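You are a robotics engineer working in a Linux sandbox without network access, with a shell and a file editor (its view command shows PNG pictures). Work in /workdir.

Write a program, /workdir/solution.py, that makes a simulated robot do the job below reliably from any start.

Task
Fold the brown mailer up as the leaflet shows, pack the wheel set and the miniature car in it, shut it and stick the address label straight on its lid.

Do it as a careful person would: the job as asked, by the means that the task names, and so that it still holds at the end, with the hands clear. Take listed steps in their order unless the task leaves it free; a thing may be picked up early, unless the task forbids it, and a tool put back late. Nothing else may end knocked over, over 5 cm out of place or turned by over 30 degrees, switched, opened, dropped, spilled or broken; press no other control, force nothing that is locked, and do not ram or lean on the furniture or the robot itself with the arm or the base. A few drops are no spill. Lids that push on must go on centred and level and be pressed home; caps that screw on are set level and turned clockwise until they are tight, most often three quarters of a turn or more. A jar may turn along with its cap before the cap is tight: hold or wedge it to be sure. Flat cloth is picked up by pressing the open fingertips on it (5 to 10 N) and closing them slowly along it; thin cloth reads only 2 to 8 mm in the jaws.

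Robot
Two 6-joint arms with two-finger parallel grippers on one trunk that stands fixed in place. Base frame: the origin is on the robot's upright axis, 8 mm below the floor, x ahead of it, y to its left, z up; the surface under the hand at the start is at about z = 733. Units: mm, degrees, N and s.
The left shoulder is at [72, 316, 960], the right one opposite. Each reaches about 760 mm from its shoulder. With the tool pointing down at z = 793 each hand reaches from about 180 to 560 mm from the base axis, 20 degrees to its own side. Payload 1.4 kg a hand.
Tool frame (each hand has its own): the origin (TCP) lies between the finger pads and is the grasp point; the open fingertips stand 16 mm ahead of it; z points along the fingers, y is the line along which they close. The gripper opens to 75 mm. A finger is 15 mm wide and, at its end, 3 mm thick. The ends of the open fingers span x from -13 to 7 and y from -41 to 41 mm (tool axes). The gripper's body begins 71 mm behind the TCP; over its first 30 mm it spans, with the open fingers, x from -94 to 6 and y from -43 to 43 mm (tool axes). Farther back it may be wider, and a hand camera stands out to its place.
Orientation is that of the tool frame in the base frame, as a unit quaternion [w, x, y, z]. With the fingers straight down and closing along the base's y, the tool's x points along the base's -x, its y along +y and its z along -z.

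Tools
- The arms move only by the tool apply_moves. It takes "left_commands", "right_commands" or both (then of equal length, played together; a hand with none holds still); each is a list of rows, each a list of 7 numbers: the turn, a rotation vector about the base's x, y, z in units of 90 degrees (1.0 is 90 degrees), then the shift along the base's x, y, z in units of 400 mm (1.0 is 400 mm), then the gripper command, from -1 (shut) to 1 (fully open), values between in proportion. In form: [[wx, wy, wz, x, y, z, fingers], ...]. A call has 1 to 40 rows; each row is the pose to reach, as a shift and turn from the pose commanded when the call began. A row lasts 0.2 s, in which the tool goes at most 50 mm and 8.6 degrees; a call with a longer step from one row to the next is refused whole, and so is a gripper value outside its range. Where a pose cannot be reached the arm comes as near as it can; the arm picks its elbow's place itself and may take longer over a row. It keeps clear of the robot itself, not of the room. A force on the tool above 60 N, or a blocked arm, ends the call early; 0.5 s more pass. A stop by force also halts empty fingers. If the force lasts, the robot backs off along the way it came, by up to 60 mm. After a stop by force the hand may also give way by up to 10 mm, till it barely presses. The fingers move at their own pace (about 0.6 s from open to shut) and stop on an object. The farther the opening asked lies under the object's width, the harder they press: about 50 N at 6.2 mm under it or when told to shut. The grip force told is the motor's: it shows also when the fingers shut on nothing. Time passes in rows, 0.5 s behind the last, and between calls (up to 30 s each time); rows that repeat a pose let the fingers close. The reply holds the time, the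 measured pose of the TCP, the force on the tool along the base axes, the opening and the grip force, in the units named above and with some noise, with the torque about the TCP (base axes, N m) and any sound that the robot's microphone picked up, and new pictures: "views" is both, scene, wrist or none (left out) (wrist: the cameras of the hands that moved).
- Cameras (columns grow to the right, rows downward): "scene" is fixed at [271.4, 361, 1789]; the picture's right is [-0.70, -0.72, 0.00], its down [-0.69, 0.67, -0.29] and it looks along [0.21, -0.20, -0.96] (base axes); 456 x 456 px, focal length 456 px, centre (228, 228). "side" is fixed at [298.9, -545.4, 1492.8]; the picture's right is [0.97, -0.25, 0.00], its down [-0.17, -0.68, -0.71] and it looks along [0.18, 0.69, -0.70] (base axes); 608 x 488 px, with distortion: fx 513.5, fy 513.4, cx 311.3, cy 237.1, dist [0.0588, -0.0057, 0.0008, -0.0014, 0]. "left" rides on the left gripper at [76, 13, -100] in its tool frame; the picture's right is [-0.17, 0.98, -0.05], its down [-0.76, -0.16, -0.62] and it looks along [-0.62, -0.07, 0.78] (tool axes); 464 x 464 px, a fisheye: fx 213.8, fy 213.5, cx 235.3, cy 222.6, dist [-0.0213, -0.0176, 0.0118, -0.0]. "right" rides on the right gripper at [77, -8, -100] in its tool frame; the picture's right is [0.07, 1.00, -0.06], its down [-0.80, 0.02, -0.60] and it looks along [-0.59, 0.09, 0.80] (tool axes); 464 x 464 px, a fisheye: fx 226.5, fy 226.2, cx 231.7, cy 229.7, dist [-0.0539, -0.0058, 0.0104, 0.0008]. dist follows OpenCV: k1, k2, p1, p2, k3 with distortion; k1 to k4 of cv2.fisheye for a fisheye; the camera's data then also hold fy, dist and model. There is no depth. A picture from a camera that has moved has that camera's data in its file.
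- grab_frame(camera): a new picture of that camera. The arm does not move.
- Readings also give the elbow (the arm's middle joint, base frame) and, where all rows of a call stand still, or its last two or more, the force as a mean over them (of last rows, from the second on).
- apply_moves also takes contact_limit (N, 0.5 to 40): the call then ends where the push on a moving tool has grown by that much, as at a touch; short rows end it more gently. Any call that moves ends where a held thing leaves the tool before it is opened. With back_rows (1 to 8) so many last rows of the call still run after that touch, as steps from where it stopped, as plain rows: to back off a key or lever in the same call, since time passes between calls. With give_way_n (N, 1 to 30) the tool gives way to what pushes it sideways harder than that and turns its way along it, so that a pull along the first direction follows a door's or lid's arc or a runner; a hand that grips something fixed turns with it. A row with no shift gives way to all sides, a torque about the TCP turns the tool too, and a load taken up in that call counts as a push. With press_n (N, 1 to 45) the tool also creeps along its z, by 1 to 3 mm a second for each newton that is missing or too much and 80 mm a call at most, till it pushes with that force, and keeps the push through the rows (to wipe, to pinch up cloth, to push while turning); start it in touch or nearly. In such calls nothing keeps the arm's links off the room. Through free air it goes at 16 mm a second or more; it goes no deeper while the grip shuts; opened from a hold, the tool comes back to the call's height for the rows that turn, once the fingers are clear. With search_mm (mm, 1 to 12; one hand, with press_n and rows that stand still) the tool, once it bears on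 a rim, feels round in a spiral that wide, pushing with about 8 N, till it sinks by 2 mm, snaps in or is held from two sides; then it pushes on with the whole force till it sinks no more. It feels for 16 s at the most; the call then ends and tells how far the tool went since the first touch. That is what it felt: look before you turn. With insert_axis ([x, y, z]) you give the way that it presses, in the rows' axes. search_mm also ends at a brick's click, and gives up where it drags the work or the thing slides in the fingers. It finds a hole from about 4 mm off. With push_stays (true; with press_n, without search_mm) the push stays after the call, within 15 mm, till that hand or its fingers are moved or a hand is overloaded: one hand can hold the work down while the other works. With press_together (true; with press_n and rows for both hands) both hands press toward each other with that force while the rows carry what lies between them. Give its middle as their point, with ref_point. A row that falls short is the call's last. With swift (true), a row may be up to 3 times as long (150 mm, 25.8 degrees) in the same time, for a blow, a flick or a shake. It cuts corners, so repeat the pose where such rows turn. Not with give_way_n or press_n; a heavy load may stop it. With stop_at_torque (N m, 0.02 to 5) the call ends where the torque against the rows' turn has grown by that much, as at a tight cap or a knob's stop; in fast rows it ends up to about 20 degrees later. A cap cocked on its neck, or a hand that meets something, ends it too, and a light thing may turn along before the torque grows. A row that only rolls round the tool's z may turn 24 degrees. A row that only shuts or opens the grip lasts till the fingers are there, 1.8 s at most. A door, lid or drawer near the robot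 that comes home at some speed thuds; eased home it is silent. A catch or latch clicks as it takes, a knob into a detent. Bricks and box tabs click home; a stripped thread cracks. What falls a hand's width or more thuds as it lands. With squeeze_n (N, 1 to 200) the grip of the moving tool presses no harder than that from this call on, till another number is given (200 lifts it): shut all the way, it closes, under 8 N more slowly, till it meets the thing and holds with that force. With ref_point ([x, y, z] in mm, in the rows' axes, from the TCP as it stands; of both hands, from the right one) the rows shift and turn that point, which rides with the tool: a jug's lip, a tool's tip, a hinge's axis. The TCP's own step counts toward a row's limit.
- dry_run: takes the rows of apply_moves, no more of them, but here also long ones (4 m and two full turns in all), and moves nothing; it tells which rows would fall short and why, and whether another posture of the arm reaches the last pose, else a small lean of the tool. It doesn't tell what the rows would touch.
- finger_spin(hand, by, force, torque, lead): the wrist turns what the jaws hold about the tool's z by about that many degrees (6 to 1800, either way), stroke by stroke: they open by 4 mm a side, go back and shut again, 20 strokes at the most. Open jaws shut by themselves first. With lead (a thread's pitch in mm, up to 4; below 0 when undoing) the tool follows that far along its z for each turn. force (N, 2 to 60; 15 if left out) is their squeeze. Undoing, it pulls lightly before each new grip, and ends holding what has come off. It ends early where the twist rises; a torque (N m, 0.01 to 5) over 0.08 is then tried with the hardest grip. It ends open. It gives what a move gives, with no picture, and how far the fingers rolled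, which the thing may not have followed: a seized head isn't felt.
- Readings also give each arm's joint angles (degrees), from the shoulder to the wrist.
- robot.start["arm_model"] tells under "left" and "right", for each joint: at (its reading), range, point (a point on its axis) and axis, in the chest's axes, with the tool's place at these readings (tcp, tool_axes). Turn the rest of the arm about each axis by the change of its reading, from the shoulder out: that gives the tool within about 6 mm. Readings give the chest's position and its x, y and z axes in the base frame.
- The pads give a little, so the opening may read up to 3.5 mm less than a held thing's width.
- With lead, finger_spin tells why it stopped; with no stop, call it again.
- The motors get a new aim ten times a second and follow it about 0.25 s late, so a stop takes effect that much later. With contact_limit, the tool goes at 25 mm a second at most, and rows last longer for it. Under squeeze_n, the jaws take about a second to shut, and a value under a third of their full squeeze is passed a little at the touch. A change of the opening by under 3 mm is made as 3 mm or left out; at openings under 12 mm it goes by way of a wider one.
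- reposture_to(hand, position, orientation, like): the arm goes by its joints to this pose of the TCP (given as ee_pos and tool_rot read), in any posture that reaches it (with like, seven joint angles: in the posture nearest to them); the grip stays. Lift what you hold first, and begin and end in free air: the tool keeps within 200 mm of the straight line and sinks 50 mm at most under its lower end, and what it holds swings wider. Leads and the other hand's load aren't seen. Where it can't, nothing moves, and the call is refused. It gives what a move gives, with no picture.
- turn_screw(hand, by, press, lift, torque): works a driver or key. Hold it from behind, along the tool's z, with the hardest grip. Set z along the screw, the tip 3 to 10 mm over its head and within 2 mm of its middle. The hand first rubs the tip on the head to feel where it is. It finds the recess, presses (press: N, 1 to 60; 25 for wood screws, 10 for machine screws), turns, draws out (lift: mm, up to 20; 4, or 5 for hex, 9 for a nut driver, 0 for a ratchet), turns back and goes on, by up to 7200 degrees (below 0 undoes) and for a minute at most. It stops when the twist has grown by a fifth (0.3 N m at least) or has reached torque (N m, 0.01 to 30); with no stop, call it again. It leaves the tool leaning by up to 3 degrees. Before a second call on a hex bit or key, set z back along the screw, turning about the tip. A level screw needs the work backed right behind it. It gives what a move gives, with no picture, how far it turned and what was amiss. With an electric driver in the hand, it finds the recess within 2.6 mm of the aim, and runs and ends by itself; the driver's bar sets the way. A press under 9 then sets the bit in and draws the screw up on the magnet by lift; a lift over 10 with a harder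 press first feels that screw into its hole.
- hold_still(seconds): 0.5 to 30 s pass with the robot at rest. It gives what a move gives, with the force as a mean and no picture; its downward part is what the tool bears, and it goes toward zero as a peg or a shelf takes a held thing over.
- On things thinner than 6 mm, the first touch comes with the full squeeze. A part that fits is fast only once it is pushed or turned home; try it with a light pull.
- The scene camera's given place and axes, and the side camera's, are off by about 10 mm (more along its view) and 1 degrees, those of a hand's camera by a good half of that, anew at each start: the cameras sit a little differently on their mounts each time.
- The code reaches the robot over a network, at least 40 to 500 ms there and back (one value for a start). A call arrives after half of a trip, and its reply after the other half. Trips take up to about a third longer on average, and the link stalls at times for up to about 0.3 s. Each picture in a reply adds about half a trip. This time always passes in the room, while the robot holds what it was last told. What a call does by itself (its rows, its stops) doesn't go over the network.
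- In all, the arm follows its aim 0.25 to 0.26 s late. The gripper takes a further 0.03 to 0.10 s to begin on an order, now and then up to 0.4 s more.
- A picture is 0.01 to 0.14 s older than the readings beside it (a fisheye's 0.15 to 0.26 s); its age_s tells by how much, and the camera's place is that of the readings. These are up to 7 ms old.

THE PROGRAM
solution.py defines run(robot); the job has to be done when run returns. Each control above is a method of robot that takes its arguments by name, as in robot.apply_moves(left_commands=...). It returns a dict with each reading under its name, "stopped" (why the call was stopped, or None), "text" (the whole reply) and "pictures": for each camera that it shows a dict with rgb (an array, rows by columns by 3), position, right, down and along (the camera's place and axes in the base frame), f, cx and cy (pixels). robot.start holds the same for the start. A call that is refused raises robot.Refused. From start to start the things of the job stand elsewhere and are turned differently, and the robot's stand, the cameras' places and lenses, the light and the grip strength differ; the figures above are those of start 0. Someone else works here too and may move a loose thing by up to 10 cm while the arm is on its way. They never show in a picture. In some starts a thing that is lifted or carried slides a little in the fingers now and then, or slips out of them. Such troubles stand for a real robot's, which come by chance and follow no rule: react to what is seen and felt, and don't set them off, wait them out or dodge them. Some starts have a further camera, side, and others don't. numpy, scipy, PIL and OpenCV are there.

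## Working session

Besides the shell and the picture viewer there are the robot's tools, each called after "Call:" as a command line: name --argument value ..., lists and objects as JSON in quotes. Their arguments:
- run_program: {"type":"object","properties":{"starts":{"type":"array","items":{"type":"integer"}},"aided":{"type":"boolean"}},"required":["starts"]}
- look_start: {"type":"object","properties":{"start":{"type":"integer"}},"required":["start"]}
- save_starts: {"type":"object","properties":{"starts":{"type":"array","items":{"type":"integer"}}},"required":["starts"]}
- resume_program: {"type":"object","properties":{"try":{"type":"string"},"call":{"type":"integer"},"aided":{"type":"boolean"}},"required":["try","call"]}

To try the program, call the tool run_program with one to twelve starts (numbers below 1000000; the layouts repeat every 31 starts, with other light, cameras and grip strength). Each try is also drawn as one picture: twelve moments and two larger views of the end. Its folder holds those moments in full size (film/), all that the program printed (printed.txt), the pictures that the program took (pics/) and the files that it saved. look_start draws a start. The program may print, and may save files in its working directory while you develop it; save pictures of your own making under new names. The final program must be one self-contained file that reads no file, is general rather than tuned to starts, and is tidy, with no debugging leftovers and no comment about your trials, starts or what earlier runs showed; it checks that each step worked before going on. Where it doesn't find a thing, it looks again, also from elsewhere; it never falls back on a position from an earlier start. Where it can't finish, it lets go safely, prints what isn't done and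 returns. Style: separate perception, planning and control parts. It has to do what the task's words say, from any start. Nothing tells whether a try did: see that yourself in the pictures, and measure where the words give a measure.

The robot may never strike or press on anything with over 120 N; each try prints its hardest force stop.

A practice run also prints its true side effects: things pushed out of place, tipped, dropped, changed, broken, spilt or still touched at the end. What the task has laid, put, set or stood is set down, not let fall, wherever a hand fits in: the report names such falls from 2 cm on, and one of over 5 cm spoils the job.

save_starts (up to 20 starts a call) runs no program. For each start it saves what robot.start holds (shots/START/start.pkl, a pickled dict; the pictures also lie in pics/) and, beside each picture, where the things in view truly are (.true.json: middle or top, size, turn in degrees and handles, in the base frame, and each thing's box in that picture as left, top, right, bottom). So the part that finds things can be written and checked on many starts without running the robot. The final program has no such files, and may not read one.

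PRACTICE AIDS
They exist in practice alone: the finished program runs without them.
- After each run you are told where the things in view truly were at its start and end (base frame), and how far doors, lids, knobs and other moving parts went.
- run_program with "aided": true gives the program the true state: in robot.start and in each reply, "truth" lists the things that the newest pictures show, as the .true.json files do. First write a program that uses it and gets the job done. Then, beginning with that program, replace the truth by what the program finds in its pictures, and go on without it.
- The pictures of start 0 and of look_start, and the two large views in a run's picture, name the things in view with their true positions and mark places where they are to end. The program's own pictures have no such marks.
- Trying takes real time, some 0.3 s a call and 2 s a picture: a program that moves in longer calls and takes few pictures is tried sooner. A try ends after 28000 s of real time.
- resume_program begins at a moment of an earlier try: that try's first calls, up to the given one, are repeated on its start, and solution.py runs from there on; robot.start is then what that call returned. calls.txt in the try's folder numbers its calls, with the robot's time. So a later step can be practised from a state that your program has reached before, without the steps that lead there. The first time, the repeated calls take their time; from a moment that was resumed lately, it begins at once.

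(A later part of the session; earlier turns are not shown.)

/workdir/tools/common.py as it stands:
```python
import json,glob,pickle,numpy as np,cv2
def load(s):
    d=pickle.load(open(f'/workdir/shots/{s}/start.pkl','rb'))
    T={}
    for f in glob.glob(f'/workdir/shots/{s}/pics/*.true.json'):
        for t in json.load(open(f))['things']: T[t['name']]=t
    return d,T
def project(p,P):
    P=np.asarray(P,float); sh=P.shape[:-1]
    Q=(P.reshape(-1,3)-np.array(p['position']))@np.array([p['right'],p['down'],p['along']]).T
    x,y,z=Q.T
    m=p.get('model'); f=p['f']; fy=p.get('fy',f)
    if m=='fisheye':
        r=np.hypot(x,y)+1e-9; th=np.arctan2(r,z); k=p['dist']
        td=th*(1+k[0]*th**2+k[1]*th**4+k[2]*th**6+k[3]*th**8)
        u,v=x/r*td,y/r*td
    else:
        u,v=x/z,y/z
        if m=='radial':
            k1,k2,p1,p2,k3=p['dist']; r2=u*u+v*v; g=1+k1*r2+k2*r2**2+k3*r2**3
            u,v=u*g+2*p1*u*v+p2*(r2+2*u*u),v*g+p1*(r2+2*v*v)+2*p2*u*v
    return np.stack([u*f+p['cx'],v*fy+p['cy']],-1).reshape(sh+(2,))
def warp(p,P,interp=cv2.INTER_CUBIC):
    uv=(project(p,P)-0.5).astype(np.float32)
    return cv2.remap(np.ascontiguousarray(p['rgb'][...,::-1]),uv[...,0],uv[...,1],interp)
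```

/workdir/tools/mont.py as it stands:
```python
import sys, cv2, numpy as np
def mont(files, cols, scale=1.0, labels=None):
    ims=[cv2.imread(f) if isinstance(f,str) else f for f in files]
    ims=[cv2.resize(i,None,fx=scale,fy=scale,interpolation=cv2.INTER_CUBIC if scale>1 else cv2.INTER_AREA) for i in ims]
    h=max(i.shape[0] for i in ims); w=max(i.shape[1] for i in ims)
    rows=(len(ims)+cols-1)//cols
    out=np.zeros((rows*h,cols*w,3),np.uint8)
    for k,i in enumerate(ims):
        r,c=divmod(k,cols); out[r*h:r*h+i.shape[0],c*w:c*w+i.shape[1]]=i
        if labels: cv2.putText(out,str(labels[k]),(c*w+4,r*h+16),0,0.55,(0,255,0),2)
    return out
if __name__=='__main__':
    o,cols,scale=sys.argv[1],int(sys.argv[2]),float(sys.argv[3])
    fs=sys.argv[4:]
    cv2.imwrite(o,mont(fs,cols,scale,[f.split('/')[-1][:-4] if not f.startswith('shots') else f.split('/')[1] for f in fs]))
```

View /workdir/v/a.png

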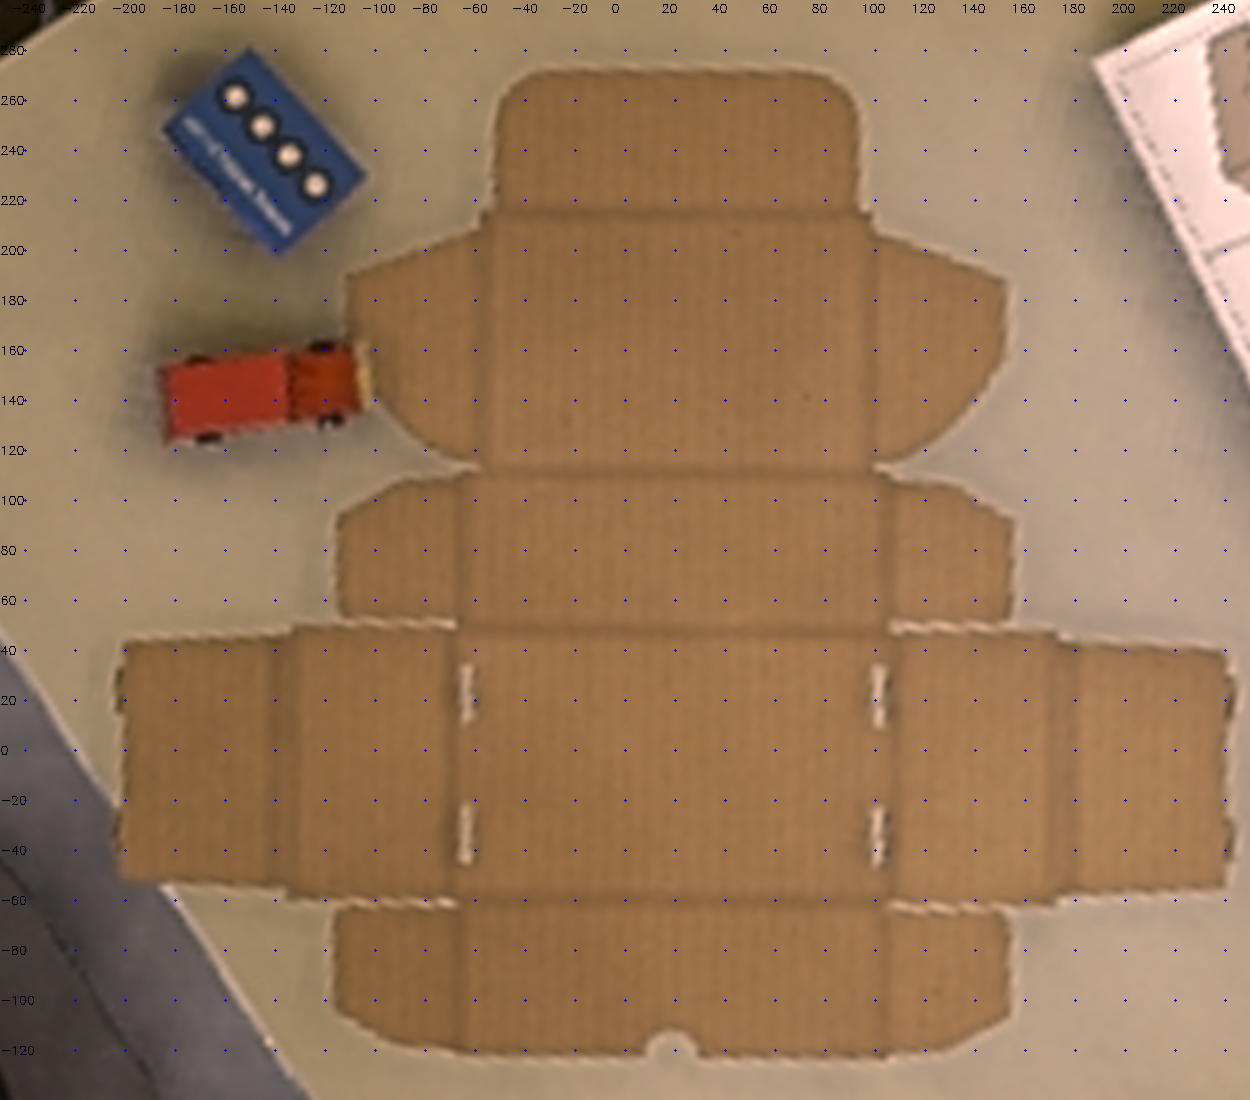

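View /workdir/v/b.png

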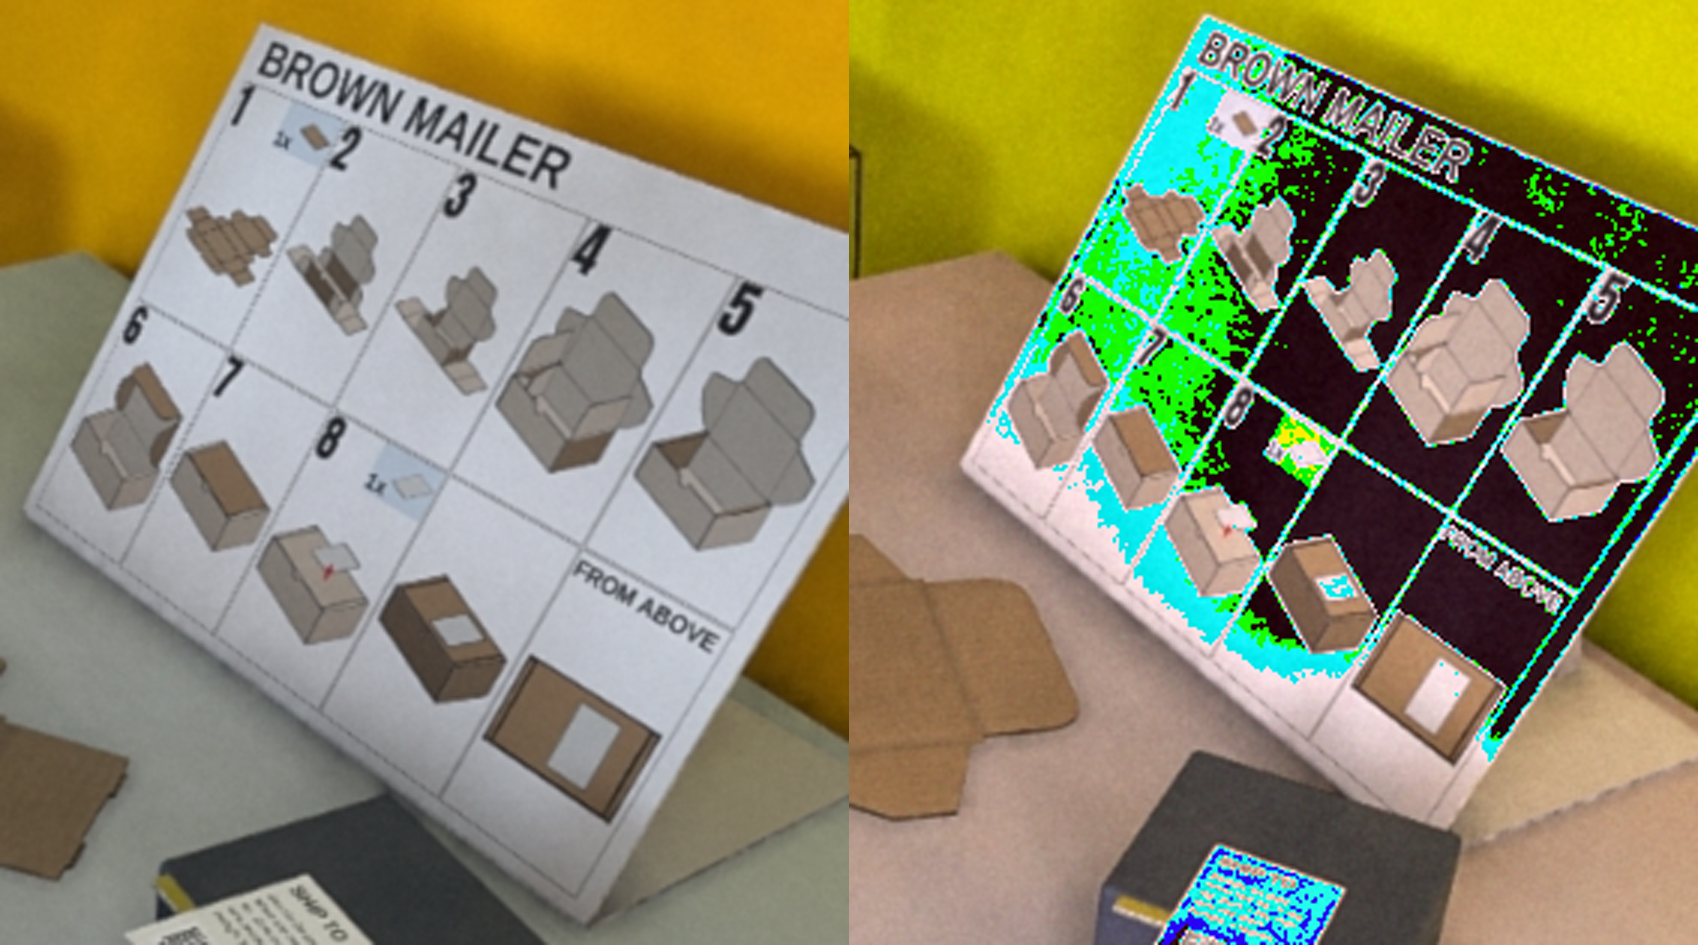

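```bash
cd /workdir; mkdir -p src exp; cat > src/base0.py <<'E'
import time, pickle, os
import numpy as np, cv2
from scipy.spatial.transform import Rotation as Rot
np.set_printoptions(precision=1, suppress=True, linewidth=200)
HANDS=('left','right')
def quat_mat(q): return Rot.from_quat([q[1],q[2],q[3],q[0]]).as_matrix()
def rot(axis,deg):
    a=np.asarray(axis,float); return Rot.from_rotvec(a/np.linalg.norm(a)*np.radians(deg)).as_matrix()
def rotvec(R): return np.degrees(Rot.from_matrix(R).as_rotvec())
X,Y,Z=np.eye(3)
DOWN=np.diag([-1.,1,-1])
class Arms:
    def __init__(s,robot):
        s.robot=robot; s.last=robot.start; s.log=[]
        s.p={h:np.array(s.last[h+'_ee_pos'],float) for h in HANDS}
        s.R={h:quat_mat(s.last[h+'_tool_rot']) for h in HANDS}
        s.g={h:min(75.,s.last[h+'_grip_width']) for h in HANDS}
    def pos(s,h): return np.array(s.last[h+'_ee_pos'],float)
    def ori(s,h): return quat_mat(s.last[h+'_tool_rot'])
    def go(s,step=40,hold=0,tag='',turn=8,**kw):
        tg={h:kw.pop(h) for h in HANDS if h in kw}
        n=1
        for h,(p,R,g) in tg.items():
            n=max(n,int(np.ceil(np.linalg.norm(np.array(p)-s.p[h])/step)),int(np.ceil(np.linalg.norm(rotvec(R@s.R[h].T))/turn)))
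        n=min(n,40-hold)
        for h,(p,R,g) in tg.items():
            w=rotvec(R@s.R[h].T); d=np.array(p)-s.p[h]
            kw[h+'_commands']=[[*(w*min(1,k/n)/90),*(d*min(1,k/n)/400),g/37.5-1] for k in range(1,n+1+hold)]
            kw[h+'_commands']=[[float(x) for x in r] for r in kw[h+'_commands']]
        t=time.time()
        s.last=s.robot.apply_moves(**kw)
        for h,(p,R,g) in tg.items():
            s.p[h],s.R[h],s.g[h]=np.array(p,float),R,g
            print(tag,h,'t',s.last['t'],'real %.1f'%(time.time()-t),'cmd',s.p[h],'err',s.pos(h)-s.p[h],rotvec(s.ori(h)@R.T),'F',s.last[h+'_contact_force'],'w',s.last[h+'_grip_width'],s.last['stopped'] or '')
        s.log.append(dict(tag=tag,r=s.last,p=dict(s.p),R=dict(s.R)))
        return s.last
    def save(s): pickle.dump(s.log,open('log.pkl','wb'))
E
cat > exp/e1.py <<'E'
def run(robot):
    A=Arms(robot)
    print(os.getcwd())
    print(robot.start.keys()); print([t['name'] for t in robot.start['truth']])
    r=A.go(left=([330,130,900],rot(Z,70)@DOWN,75),right=([330,-130,900],DOWN,75),views='both')
    print(r['text']); print(r.keys())
    A.go(left=([300,110,950],rot(X,-60)@rot(Z,-90)@DOWN,75),right=([330,-60,880],DOWN,0),views='wrist')
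    print(A.last['text'])
    A.go(left=([300,110,950],rot(X,-60)@rot(Z,-90)@DOWN,75),right=([330,-100,880],rot(Z,90)@DOWN,0),views='wrist')
    A.go(left=([300,110,950],rot(X,-60)@rot(Z,-90)@DOWN,75),right=([330,-100,880],rot(Z,90)@DOWN,75),views='wrist')
    r=robot.grab_frame(camera='scene'); print(r.keys(), r['text'])
    r=robot.dry_run(left_commands=[[0,0,0,1,0,0,1]]); print(r)
    A.save()
E
cat src/base0.py exp/e1.py > solution.py
```

```text
(no output)
```

Call:
run_program --starts '[8]' --aided true

```text
start 8: the program ran to its end; ended at 14 s after 6 calls; force stops 0; side effects: none; picture: runs/003_start8/film.png
truly, at the start (base frame, mm): brown mailer middle [442.0, -12.0, 719.0], turned -100.0 degrees; wheel set middle [705.0, 207.0, 727.0], turned -59.0 degrees; brown mailer inside top [446.0, -13.0, 721.0], turned -100.0 degrees; miniature car middle [430.0, 376.0, 728.0], turned 141.0 degrees; address label middle [439.0, -373.0, 793.0], turned -86.0 degrees; brown mailer left front ear middle [378.0, 109.0, 719.0], turned to -0.0 degrees (shut 90.0, open 0.0); brown mailer right front ear middle [341.0, -105.0, 719.0], turned to -0.0 degrees (shut 90.0, open 0.0); brown mailer left inner wall middle [474.0, 174.0, 719.0], turned to 0.0 degrees (shut 90.0, open 0.0); brown mailer left wall top middle [469.0, 140.0, 719.0], turned to 0.0 degrees (shut 90.0, open 0.0); brown mailer left outer wall middle [463.0, 106.0, 719.0], turned to -0.0 degrees (shut 90.0, open 0.0); brown mailer right wall top middle [416.0, -165.0, 719.0], turned to 0.0 degrees (shut 90.0, open 0.0); brown mailer right outer wall middle [422.0, -131.0, 719.0], turned to -0.0 degrees (shut 90.0, open 0.0); brown mailer right inner wall middle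 [410.0, -199.0, 719.0], turned to 0.0 degrees (shut 90.0, open 0.0); brown mailer front wall middle [359.0, 2.0, 719.0], turned to 0.0 degrees (shut 90.0, open 0.0); brown mailer right back ear middle [506.0, -134.0, 719.0], turned to 0.0 degrees (shut 90.0, open 0.0); brown mailer left back ear middle [543.0, 80.0, 719.0], turned to 0.0 degrees (shut 90.0, open 0.0)
truly, at the end (base frame, mm): brown mailer middle [442.0, -12.0, 719.0], turned -100.0 degrees; wheel set middle [705.0, 207.0, 727.0], turned -59.0 degrees; brown mailer inside top [446.0, -13.0, 721.0], turned -100.0 degrees; miniature car middle [430.0, 376.0, 728.0], turned 141.0 degrees; address label middle [439.0, -373.0, 793.0], turned -86.0 degrees; brown mailer right front ear middle [341.0, -105.0, 719.0], turned to -0.0 degrees (shut 90.0, open 0.0); brown mailer right outer wall middle [422.0, -131.0, 719.0], turned to -0.0 degrees (shut 90.0, open 0.0); brown mailer front wall middle [359.0, 2.0, 719.0], turned to 0.0 degrees (shut 90.0, open 0.0); brown mailer right wall top middle [416.0, -165.0, 719.0], turned to 0.0 degrees (shut 90.0, open 0.0); brown mailer right inner wall middle [410.0, -199.0, 719.0], turned to 0.0 degrees (shut 90.0, open 0.0); brown mailer right back ear middle [506.0, -134.0, 719.0], turned to 0.0 degrees (shut 90.0, open 0.0); brown mailer left front ear middle [378.0, 109.0, 719.0], turned to -0.0 degrees (shut 90.0, open 0.0); brown mailer back wall middle [526.0, -27.0, 719.0], turned to -0.0 degrees (shut 90.0, open 0.0); brown mailer left outer wall middle [463.0, 106.0, 719.0], turned to -0.0 degrees (shut 90.0, open 0.0); brown mailer left wall top middle [469.0, 140.0, 719.0], turned to 0.0 degrees (shut 90.0, open 0.0); brown mailer left inner wall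 middle [474.0, 174.0, 719.0], turned to 0.0 degrees (shut 90.0, open 0.0)
truly, parts that move: brown mailer left front ear turns from 90 (shut) to 0 (open) degrees: -0 at the start, -0 to -0 on the way, -0 at the end; brown mailer right front ear turns from 90 (shut) to 0 (open) degrees: -0 at the start, -0 to -0 on the way, -0 at the end; brown mailer left inner wall turns from 90 (shut) to 0 (open) degrees: 0 at the start, 0 to 0 on the way, 0 at the end; brown mailer left wall top turns from 90 (shut) to 0 (open) degrees: 0 at the start, 0 to 0 on the way, 0 at the end; brown mailer left outer wall turns from 90 (shut) to 0 (open) degrees: -0 at the start, -0 to -0 on the way, -0 at the end; brown mailer right wall top turns from 90 (shut) to 0 (open) degrees: 0 at the start, 0 to 0 on the way, 0 at the end; brown mailer right outer wall turns from 90 (shut) to 0 (open) degrees: -0 at the start, -0 to -0 on the way, -0 at the end; brown mailer right inner wall turns from 90 (shut) to 0 (open) degrees: 0 at the start, 0 to 0 on the way, 0 at the end
9.0], 'yaw': 141.0, 'tilt': 0, 'foot_top_z': [718.0, 737.0]}, {'name': 'address label', 'centre': [439.0, -373.0, 793.0], 'size': [54.0, 80.0, 0.0], 'yaw': -86.0, 'tilt': 0, 'foot_top_z': [793.0, 794.0]}, {'name': 'brown mailer right front ear', 'centre': [341.0, -105.0, 719.0], 'handles': [[342.0, -123.0, 719.0]], 'moves': 'turns', 'axis': [-0.99, 0.17, 0.0], 'pivot': [343.0, -81.0, 719.0], 'now': -0.0, 'shut_open': [90.0, 0.0]}, {'name': 'brown mailer right outer wall', 'centre': [422.0, -131.0, 719.0], 'moves': 'turns', 'axis': [-0.99, 0.17, 0.0], 'pivot': [427.0, -99.0, 719.0], 'now': -0.0, 'shut_open': [90.0, 0.0]}, {'name': 'brown mailer front wall', 'centre': [359.0, 2.0, 719.0], 'moves': 'turns', 'axis': [0.17,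 0.99, 0.0], 'pivot': [389.0, -3.0, 719.0], 'now': 0.0, 'shut_open': [90.0, 0.0]}, {'name': 'brown mailer right wall top', 'centre': [416.0, -165.0, 719.0], 'moves': 'turns', 'axis': [-0.99, 0.17, 0.0], 'pivot': [416.0, -162.0, 719.0], 'now': 0.0, 'shut_open': [90.0, 0.0]}, {'name': 'brown mailer right inner wall', 'centre': [410.0, -199.0, 719.0], 'handles': [[406.0, -222.0, 719.0]], 'moves': 'turns', 'axis': [-0.99, 0.17, 0.0], 'pivot': [415.0, -168.0, 719.0], 'now': 0.0, 'shut_open': [90.0, 0.0]}, {'name': 'brown mailer right back ear', 'centre': [506.0, -134.0, 719.0], 'handles': [[499.0, -151.0, 719.0]], 'moves': 'turns', 'axis': [-0.99, 0.17, 0.0], 'pivot': [512.0, -111.0, 719.0], 'now': 0.0, 'shut_open': [90.0, 0.0]}, {'name': 'brown mailer left front ear', 'centre': [378.0, 109.0, 719.0], 'handles': [[385.0, 126.0, 719.0]], 'moves': 'turns', 'axis': [0.99, -0.17, 0.0], 'pivot': [372.0, 86.0, 719.0], 'now': -0.0, 'shut_open': [90.0, 0.0]}, {'name': 'brown mailer back wall', 'centre': [526.0, -27.0, 719.0], 'moves': 'turns', 'axis': [-0.17, -0.99, 0.0], 'pivot': [495.0, -22.0, 719.0], 'now': -0.0, 'shut_open': [90.0, 0.0]}, {'name': 'brown mailer left outer wall', 'centre': [463.0, 106.0, 719.0], 'moves': 'turns', 'axis': [0.99, -0.17, 0.0], 'pivot': [457.0, 75.0, 719.0], 'now': -0.0, 'shut_open': [90.0, 0.0]}, {'name': 'brown mailer left wall top', 'centre': [469.0, 140.0, 719.0], 'moves': 'turns', 'axis': [0.99, -0.17, 0.0], 'pivot': [468.0, 137.0, 719.0], 'now': 0.0, 'shut_open': [90.0, 0.0]}, {'name': 'brown mailer left inner wall', 'centre': [474.0, 174.0, 719.0], 'handles': [[478.0, 197.0, 719.0]], 'moves': 'turns', 'axis': [0.99, -0.17, 0.0], 'pivot': [469.0, 143.0, 719.0], 'now': 0.0, 'shut_open': [90.0, 0.0]}], 'pictures': {}}
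```

```bash
cd /workdir; ls -R runs/003_start8; cut -c1-400 runs/003_start8/printed.txt | head -70; cat runs/003_start8/calls.txt | cut -c1-200
```

```text
runs/003_start8:
calls.txt
film
film.png
log.pkl
pics
printed.txt
solution.py

runs/003_start8/film:
00_0s.png
01_0s.png
02_2s.png
03_2s.png
04_2s.png
05_8s.png
06_8s.png
07_13s.png
08_13s.png
09_13s.png
10_14s.png
11_14s.png

runs/003_start8/pics:
000_left.json
000_left.png
000_right.json
000_right.png
000_scene.json
000_scene.png
000_side.json
000_side.png
001_left.json
001_left.png
001_right.json
001_right.png
001_scene.json
001_scene.png
002_left.json
002_left.png
002_right.json
002_right.png
004_left.json
004_left.png
004_right.json
004_right.png
005_left.json
005_left.png
005_right.json
005_right.png
006_scene.json
006_scene.png
/workdir/runs/003_start8
dict_keys(['stopped', 'text', 't', 'left_ee_pos', 'left_tool_rot', 'left_contact_force', 'left_torque', 'left_grip_width', 'left_grasp_force', 'left_joint angles', 'left_elbow', 'right_ee_pos', 'right_tool_rot', 'right_contact_force', 'right_torque', 'right_grip_width', 'right_grasp_force', 'right_joint angles', 'right_elbow', 'chest position', 'chest axes', 'truth', 'pictures', 'arm_model'])
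['brown mailer', 'wheel set', 'brown mailer inside', 'miniature car', 'address label', 'brown mailer left front ear', 'brown mailer right front ear', 'brown mailer left inner wall', 'brown mailer left wall top', 'brown mailer left outer wall', 'brown mailer right wall top', 'brown mailer right outer wall', 'brown mailer right inner wall', 'brown mailer front wall', 'brown mailer right back ear', '
 left t 2.5 real 2.8 cmd [330. 130. 900.] err [2.5 1.2 2.1] [ 0.1 -0.1 -0.2] F [1.1, 0.8, 0.8] w 75.1 
 right t 2.5 real 2.8 cmd [ 330. -130.  900.] err [0.7 0.7 2.1] [ 0.5 -0.2  0. ] F [-0.6, 0.4, 0.6] w 75.1 
t: 2.5
left_ee_pos: [332.5, 131.2, 902.1]
left_tool_rot: [0.001, -0.572, 0.82, 0.0]
left_contact_force: [1.1, 0.8, 0.8]
left_torque: [-0.02, 0.03, -0.06]
left_grip_width: 75.1
left_grasp_force: 0.1
left_joint angles: [24.0, 11.9, 0.0, 109.4, 58.7, 90.1, 93.8]
left_elbow: [128.0, 270.0, 1218.0]
right_ee_pos: [330.7, -129.3, 902.1]
right_tool_rot: [0.002, 0.0, 1.0, 0.004]
right_contact_force: [-0.6, 0.4, 0.6]
right_torque: [0.01, 0.02, -0.02]
right_grip_width: 75.1
right_grasp_force: 0.0
right_joint angles: [28.4, 20.6, 0.0, 98.0, 61.0, 89.8, 28.4]
right_elbow: [159.0, -246.1, 1207.1]
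left joints allow a turn about the tool's z of: [220.0, -20.0]
right joints allow a turn about the tool's z of: [90.0, -150.0]
chest position: [-0.0, 0.1, 960.2]
chest axes: [[1.0, 0.0, 0.0], [0.0, 1.0, 0.0], [0.0, 0.0, 1.0]]
dict_keys(['stopped', 'text', 't', 'left_ee_pos', 'left_tool_rot', 'left_contact_force', 'left_torque', 'left_grip_width', 'left_grasp_force', 'left_joint angles', 'left_elbow', 'right_ee_pos', 'right_tool_rot', 'right_contact_force', 'right_torque', 'right_grip_width', 'right_grasp_force', 'right_joint angles', 'right_elbow', "left joints allow a turn about the tool's z of", "right joints allow a
 left t 7.8 real 4.2 cmd [300. 110. 950.] err [-0.5 -0.3 -1.3] [ 0.  -0.   0.1] F [-3.3, -0.3, -0.5] w 75.1 
 right t 7.8 real 4.2 cmd [330. -60. 880.] err [-0.3 -1.3  0.9] [0.3 0.2 0.2] F [-1.8, -1.5, 0.0] w 0.0 
t: 7.8
left_ee_pos: [299.5, 109.7, 948.7]
left_tool_rot: [0.354, 0.612, 0.613, -0.353]
left_contact_force: [-3.3, -0.3, -0.5]
left_torque: [0.01, -0.02, 0.0]
left_grip_width: 75.1
left_grasp_force: 0.1
left_joint angles: [15.9, -8.9, 0.0, 132.1, 31.2, 33.7, -60.2]
left_elbow: [40.1, 306.0, 1221.1]
right_ee_pos: [329.7, -61.3, 880.9]
right_tool_rot: [-0.002, -0.002, 1.0, 0.003]
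right_contact_force: [-1.8, -1.5, 0.0]
right_torque: [0.03, 0.01, 0.04]
right_grip_width: 0.0
right_grasp_force: 41.8
right_joint angles: [37.2, 29.8, 0.0, 89.6, 60.6, 89.7, 37.0]
right_elbow: [181.0, -209.1, 1189.0]
left joints allow a turn about the tool's z of: [50.0, -190.0]
right joints allow a turn about the tool's z of: [80.0, -160.0]
chest position: [-0.0, 0.1, 960.2]
chest axes: [[1.0, 0.0, 0.0], [0.0, 1.0, 0.0], [0.0, 0.0, 1.0]]
 left t 11.2 real 3.0 cmd [300. 110. 950.] err [ 0.   0.2 -1.3] [ 0.  -0.2  0.2] F [-1.7, 1.0, 0.5] w 75.1 
 right t 11.2 real 3.0 cmd [ 330. -100.  880.] err [-0.2  0.2 -1. ] [-0.1  0.1 -0.5] F [2.1, 1.8, 0.1] w 0.0 
 left t 12.8 real 2.2 cmd [300. 110. 950.] err [ 0.   0.2 -1.3] [ 0.  -0.2  0.2] F [-0.6, -1.4, -0.6] w 75.1 
 right t 12.8 real 2.2 cmd [ 330. -100.  880.] err [-0.5 -0.2 -1.2] [-0.2  0.2 -0.2] F [0.0, -0.5, 0.0] w 75.1 
dict_keys(['stopped', 'text', 'taken', 'truth', 'pictures']) taken
{'stopped': None, 'text': "left hand would fall short: row 1 (row 1: the arm can't take that pose from this posture; short by 124.0 mm and 0.0 degrees; no clear posture reaches the last pose from here)", 'left hand would fall short': "row 1 (row 1: the arm can't take that pose from this posture; short by 124.0 mm and 0.0 degrees; no clear posture reaches the last pose from here)", 'truth': [{'name
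1 2.5 s apply_moves
2 7.8 s apply_moves
3 11.2 s apply_moves
4 12.8 s apply_moves
5 13.3 s grab_frame
6 13.7 s dry_run
```

View /workdir/runs/003_start8/film.png

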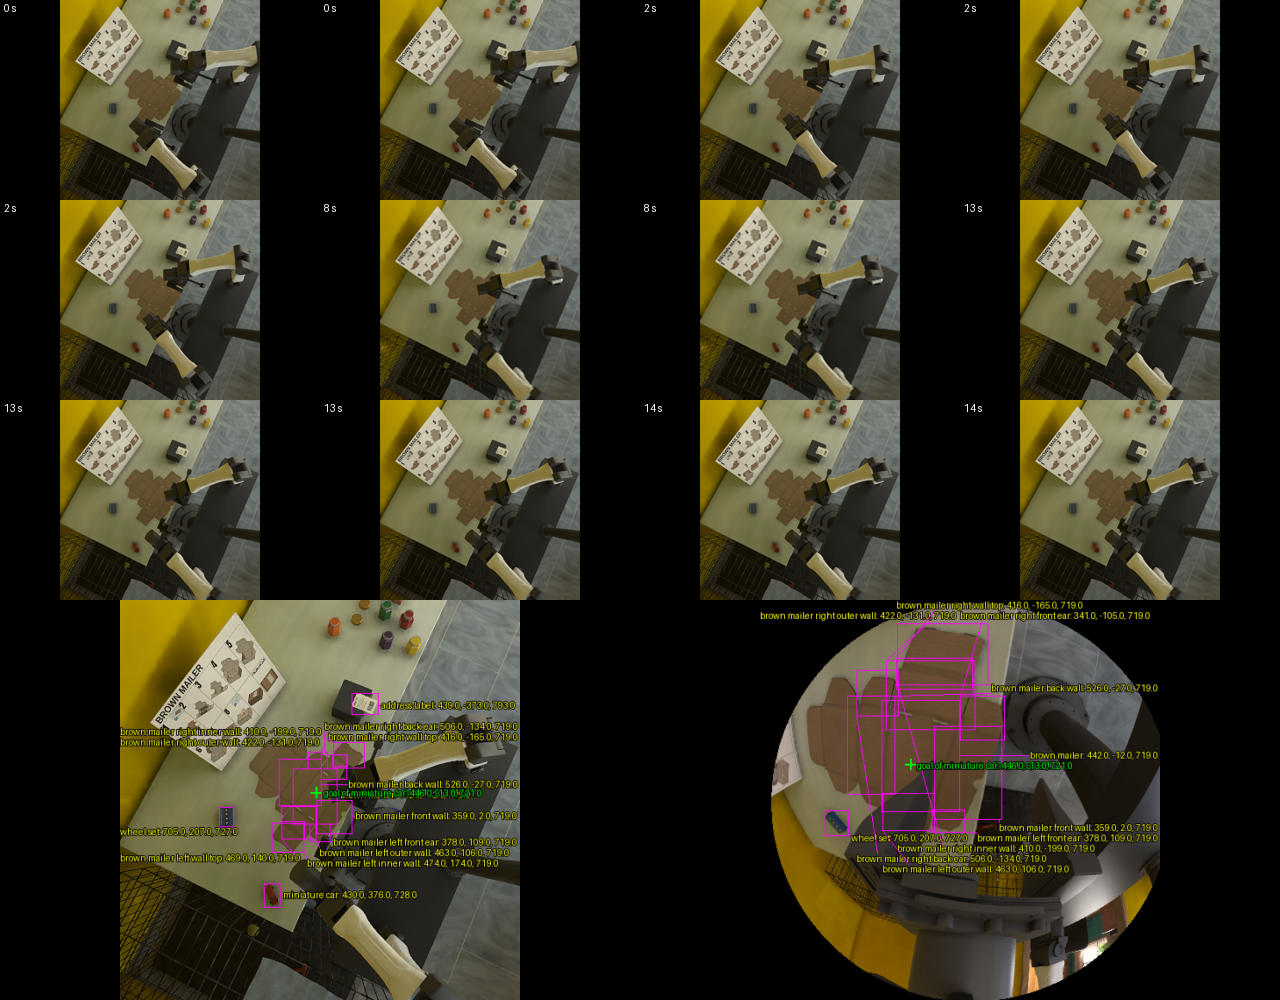

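```bash
cd /workdir; P=runs/003_start8/pics; python3 tools/mont.py v/a.png 3 1.3 $P/001_left.png $P/001_right.png $P/002_left.png $P/002_right.png $P/004_left.png $P/004_right.png
```

```text
(no output)
```

View /workdir/v/a.png

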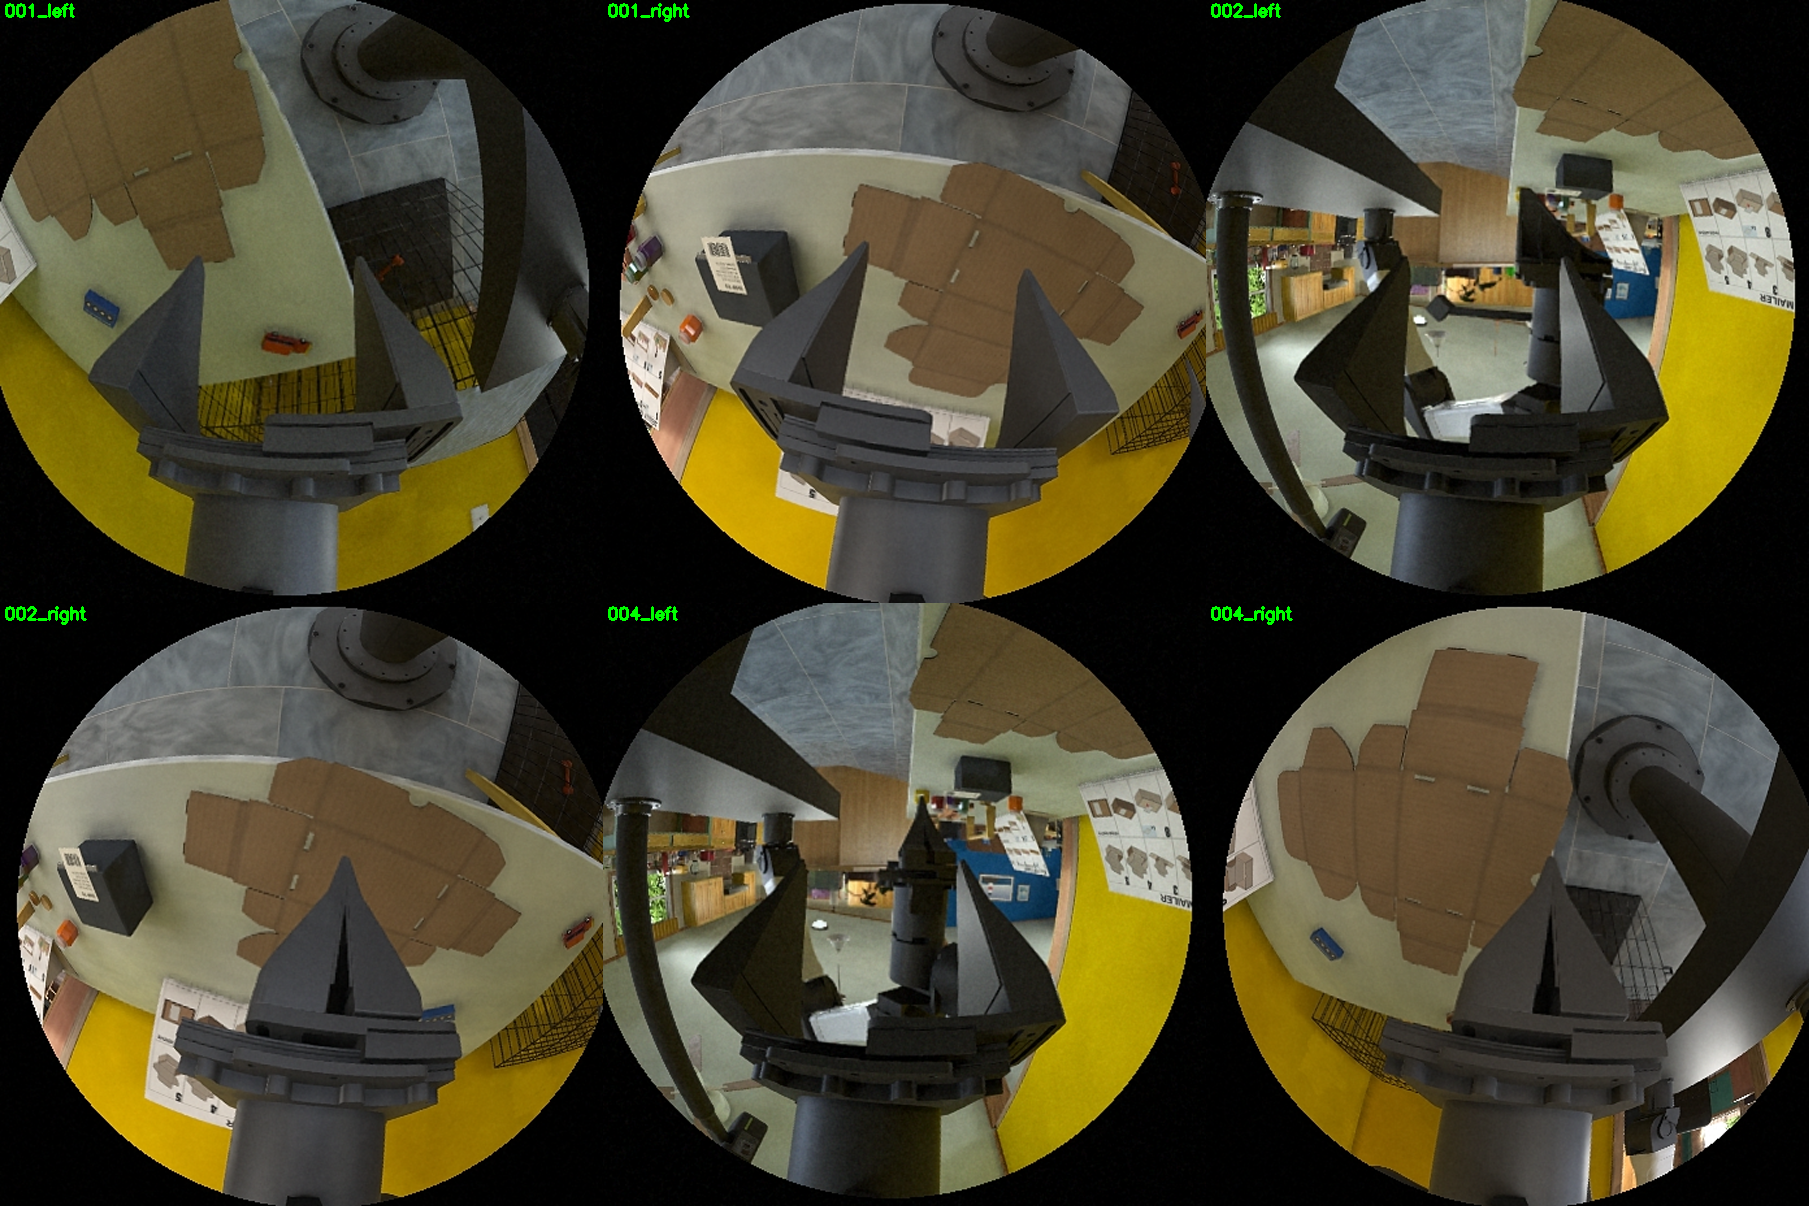

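```bash
cd /workdir; cat > src/kin0.py <<'E'
SIDE={'left':1,'right':-1}
def Rz(a):
    c,s=np.cos(a),np.sin(a); return np.array([[c,-s,0],[s,c,0],[0,0,1.]])
def Ry(a):
    c,s=np.cos(a),np.sin(a); return np.array([[c,0,s],[0,1.,0],[-s,0,c]])
def Rx(a):
    c,s=np.cos(a),np.sin(a); return np.array([[1.,0,0],[0,c,-s],[0,s,c]])
GEO=np.array([20,264,245,60,74,166,44,0.])
LIM=np.array([[-148,173],[-88,118],[2,175],[-88,88],[2,178],[-118,118.]])
def joints(r,h): return np.delete(np.array(r[h+'_joint angles'],float),2)
def fk(h,q,G=GEO,full=False):
    s=SIDE[h]; a=np.radians(q)
    R1=Rz(-s*a[0]); p1=np.array([60,300*s,960.])
    p2=p1+R1@[G[0],0,0]; R2=R1@Ry(a[1])
    p3=p2+R2@[0,0,G[1]]; R3=R2@Ry(a[2])
    p4=p3+R3@[-G[3],0,G[2]]; R4=R3@Ry(a[3])
    p5=p4+R4@[0,0,G[4]]; R5=R4@Rx(-s*(a[4]-np.pi/2))
    R6=R5@Rz(-s*a[5]); p=p5+R6@[G[6],G[7],G[5]]
    if full: return p,R6,np.array([p1,p2,p3,p4,p5,p5]),np.array([-s*R1[:,2],R1[:,1],R1[:,1],R1[:,1],-s*R4[:,0],-s*R5[:,2]])
    return p,R6
def ik(h,p,R,G=GEO):
    s=SIDE[h]; w=np.asarray(p)-R@[G[6],G[7],G[5]]-[60,300*s,960.]
    yaw=np.arctan2(w[1],w[0]); M=Rz(-yaw)@R
    b=-np.arcsin(np.clip(M[1,2],-1,1)); pitch=np.arctan2(M[0,2],M[2,2])%(2*np.pi); c=np.arctan2(M[1,0],M[1,1])
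    r=np.hypot(w[0],w[1])-G[0]-G[4]*np.sin(pitch); z=w[2]-G[4]*np.cos(pitch)
    L1,L2=G[1],np.hypot(G[2],G[3]); ce=(r*r+z*z-L1*L1-L2*L2)/(2*L1*L2)
    if abs(ce)>1: return None
    e=np.arccos(ce); a1=np.arctan2(r,z)-np.arctan2(L2*np.sin(e),L1+L2*np.cos(e)); a2=e+np.arctan2(G[3],G[2])
    return np.degrees([-s*yaw,a1,a2,pitch-a1-a2,np.pi/2-s*b,-s*c])
def margin(h,p,R):
    q=ik(h,p,R)
    if q is None: return -99
    return min((q-LIM[:,0]).min(),(LIM[:,1]-q).min(),q[2]-20)
E
python3 - <<'E'
exec(open('src/base0.py').read()); exec(open('src/kin0.py').read())
import sys; sys.path.insert(0,'tools')
from common import *
from scipy.optimize import least_squares
rs=[load(s)[0] for s in range(40)]+[l['r'] for l in pickle.load(open('runs/003_start8/log.pkl','rb'))]
def res(G):
    o=[]
    for r in rs:
        for h in HANDS:
            p,R=fk(h,joints(r,h),G); o.append(np.r_[p-r[h+'_ee_pos'],rotvec(R@quat_mat(r[h+'_tool_rot']).T)])
    return np.array(o)
np.set_printoptions(precision=2)
print(res(GEO).mean(0),res(GEO).std(0),abs(res(GEO)).max(0))
G=least_squares(lambda G:np.r_[res(G).ravel(),(G-GEO)*.3],GEO).x; print(G,res(G).std(0))
for r in rs[-4:]:
    for h in HANDS: print(ik(h,r[h+'_ee_pos'],quat_mat(r[h+'_tool_rot']))-joints(r,h))
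for r in rs[:6]+[rs[8]]+rs[-4:]:
    for h in HANDS:
        p=r['pictures'][h]; R=quat_mat(r[h+'_tool_rot'])
        print(h,R.T@(p['position']-r[h+'_ee_pos']),R.T@p['along'],R.T@p['right'],p['f'],p['rgb'].shape,p.get('model'))
print([ (s,'side' in load(s)[0]['pictures']) for s in range(40) if 'side' not in load(s)[0]['pictures']])
print(set((c,p['rgb'].shape,p.get('model')) for r in rs for c,p in r['pictures'].items()))
E
```

```text
[ 0.01 -0.02  0.32 -0.   -0.   -0.01] [0.24 0.22 0.21 0.06 0.06 0.05] [0.74 0.6  0.73 0.16 0.15 0.14]
[ 19.99 264.2  245.01  59.81  73.81 166.52  44.     0.03] [0.24 0.2  0.2  0.06 0.06 0.05]
[-0.05 -0.1   0.15 -0.11 -0.   -0.05]
[-0.06 -0.08  0.17 -0.11 -0.09 -0.06]
[ 0.1  -0.03  0.1  -0.15  0.02  0.19]
[-0.09  0.04  0.02 -0.09 -0.11 -0.11]
[ 0.08 -0.07  0.05 -0.22  0.04  0.21]
[ 0.01  0.06  0.04 -0.08  0.01 -0.  ]
[ 0.08 -0.07  0.05 -0.22  0.04  0.21]
[ 0.03 -0.06  0.23 -0.24  0.01 -0.01]
left [ 76.27  13.44 -98.82] [-0.62 -0.07  0.78] [-0.17  0.98 -0.05] 213.8 (464, 464, 3) fisheye
right [ 76.95  -7.24 -99.89] [-0.6   0.09  0.8 ] [ 0.07  1.   -0.06] 226.5 (464, 464, 3) fisheye
left [  80.5     3.04 -103.76] [-0.61 -0.03  0.79] [-0.11  0.99 -0.04] 221.7 (464, 464, 3) fisheye
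right [  77.52   -3.64 -100.09] [-0.57  0.08  0.82] [0.18 0.98 0.03] 225.8 (464, 464, 3) fisheye
left [ 74.21   4.2  -98.2 ] [-0.66 -0.06  0.74] [-0.02  1.    0.06] 217.9 (464, 464, 3) fisheye
right [ 77.41  -0.8  -99.16] [-0.54  0.09  0.84] [ 0.11  0.99 -0.04] 231.9 (464, 464, 3) fisheye
left [ 80.3   14.1  -99.93] [-0.59 -0.03  0.81] [-0.03  1.    0.01] 225.9 (464, 464, 3) fisheye
right [  85.71   -3.43 -100.12] [-0.55  0.04  0.84] [ 0.01  1.   -0.04] 227.0 (464, 464, 3) fisheye
left [ 78.12   4.99 -99.21] [-0.66 -0.09  0.75] [-0.18  0.98 -0.05] 218.1 (464, 464, 3) fisheye
right [ 76.2   -6.7  -99.94] [-0.6   0.12  0.79] [ 0.12  0.99 -0.06] 219.6 (464, 464, 3) fisheye
left [  84.8    11.3  -100.52] [-0.55 -0.12  0.83] [-0.1   0.99  0.07] 223.0 (464, 464, 3) fisheye
right [ 75.92  -3.25 -99.34] [-0.68  0.01  0.74] [0.04 1.   0.02] 240.4 (464, 464, 3) fisheye
left [ 78.62   8.54 -99.52] [-0.63 -0.05  0.77] [-0.02  1.    0.04] 218.4 (464, 464, 3) fisheye
right [ 73.8   -7.91 -98.73] [-0.66  0.    0.76] [0.12 0.99 0.1 ] 221.4 (464, 464, 3) fisheye
left [ 78.87   8.2  -99.54] [-0.63 -0.04  0.77] [-0.02  1.    0.04] 218.4 (464, 464, 3) fisheye
right [ 73.81  -7.81 -98.76] [-0.66  0.    0.76] [0.12 0.99 0.1 ] 221.4 (464, 464, 3) fisheye
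left [ 79.     8.63 -99.74] [-0.63 -0.05  0.77] [-0.02  1.    0.04] 218.4 (464, 464, 3) fisheye
right [ 74.33  -7.71 -98.75] [-0.66  0.    0.75] [0.12 0.99 0.1 ] 221.4 (464, 464, 3) fisheye
left [ 78.69   8.57 -99.56] [-0.63 -0.05  0.77] [-0.02  1.    0.05] 218.4 (464, 464, 3) fisheye
right [ 73.87  -7.99 -99.11] [-0.66  0.    0.75] [0.12 0.99 0.1 ] 221.4 (464, 464, 3) fisheye
left [ 78.69   8.57 -99.56] [-0.63 -0.05  0.77] [-0.02  1.    0.05] 218.4 (464, 464, 3) fisheye
right [ 73.96  -7.93 -99.11] [-0.66  0.    0.76] [0.12 0.99 0.1 ] 221.4 (464, 464, 3) fisheye
[]
{('scene', (456, 456, 3), None), ('right', (464, 464, 3), 'fisheye'), ('left', (464, 464, 3), 'fisheye'), ('side', (488, 608, 3), 'radial')}
```

```bash
cd /workdir; sed -i 's/^GEO=.*/GEO=np.array([20,264.1,245,59.9,73.8,166.5,44,0.])/' src/kin0.py; cat > exp/e2.py <<'E'
def tool(h,p,pitch=0,side=0,spin=0):
    s=SIDE[h]; yaw=np.arctan2(p[1]-300*s,p[0]-60)
    return Rz(yaw)@Ry(np.radians(180-pitch))@Rx(np.radians(side))@Rz(np.radians(spin))
def run(robot):
    import io,contextlib
    A=Arms(robot); rng=np.random.default_rng(1)
    T={t['name']:t for t in robot.start['truth']}; c=np.array(T['brown mailer']['centre'])
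    park={h:([250,400*SIDE[h],980],DOWN,0) for h in HANDS}
    A.log.append(dict(tag='start',r=robot.start))
    with contextlib.redirect_stdout(open('out.txt','w')):
      A.go(**park,views='both')
      for h in HANDS:
        s=SIDE[h]; P=[]
        while len(P)<26:
            p=c+[rng.uniform(-150,70),s*rng.uniform(-60,200),rng.uniform(70,190)]
            a=(rng.uniform(-30,50),rng.uniform(-40,40),rng.uniform(-105,105))
            R=tool(h,p,*a)
            look=R@[-.6,0,.8]; d=c-(p+R@[77,0,-100]); d/=np.linalg.norm(d)
            if margin(h,p,R)>6 and (R@[-.25,0,.97])@d>0.8: P.append((a[2],p,R))
        P.sort(key=lambda x:x[0]); P=P[::2]+P[1::2][::-1]
        for k,(_,p,R) in enumerate(P):
            A.go(**{h:(p,R,[0,75,0,40,0,0][k%6])},views='wrist',tag=h,hold=1)
        A.go(**{h:park[h]})
    A.save()
E
cat src/base0.py src/kin0.py exp/e2.py > solution.py
```

```text
(no output)
```

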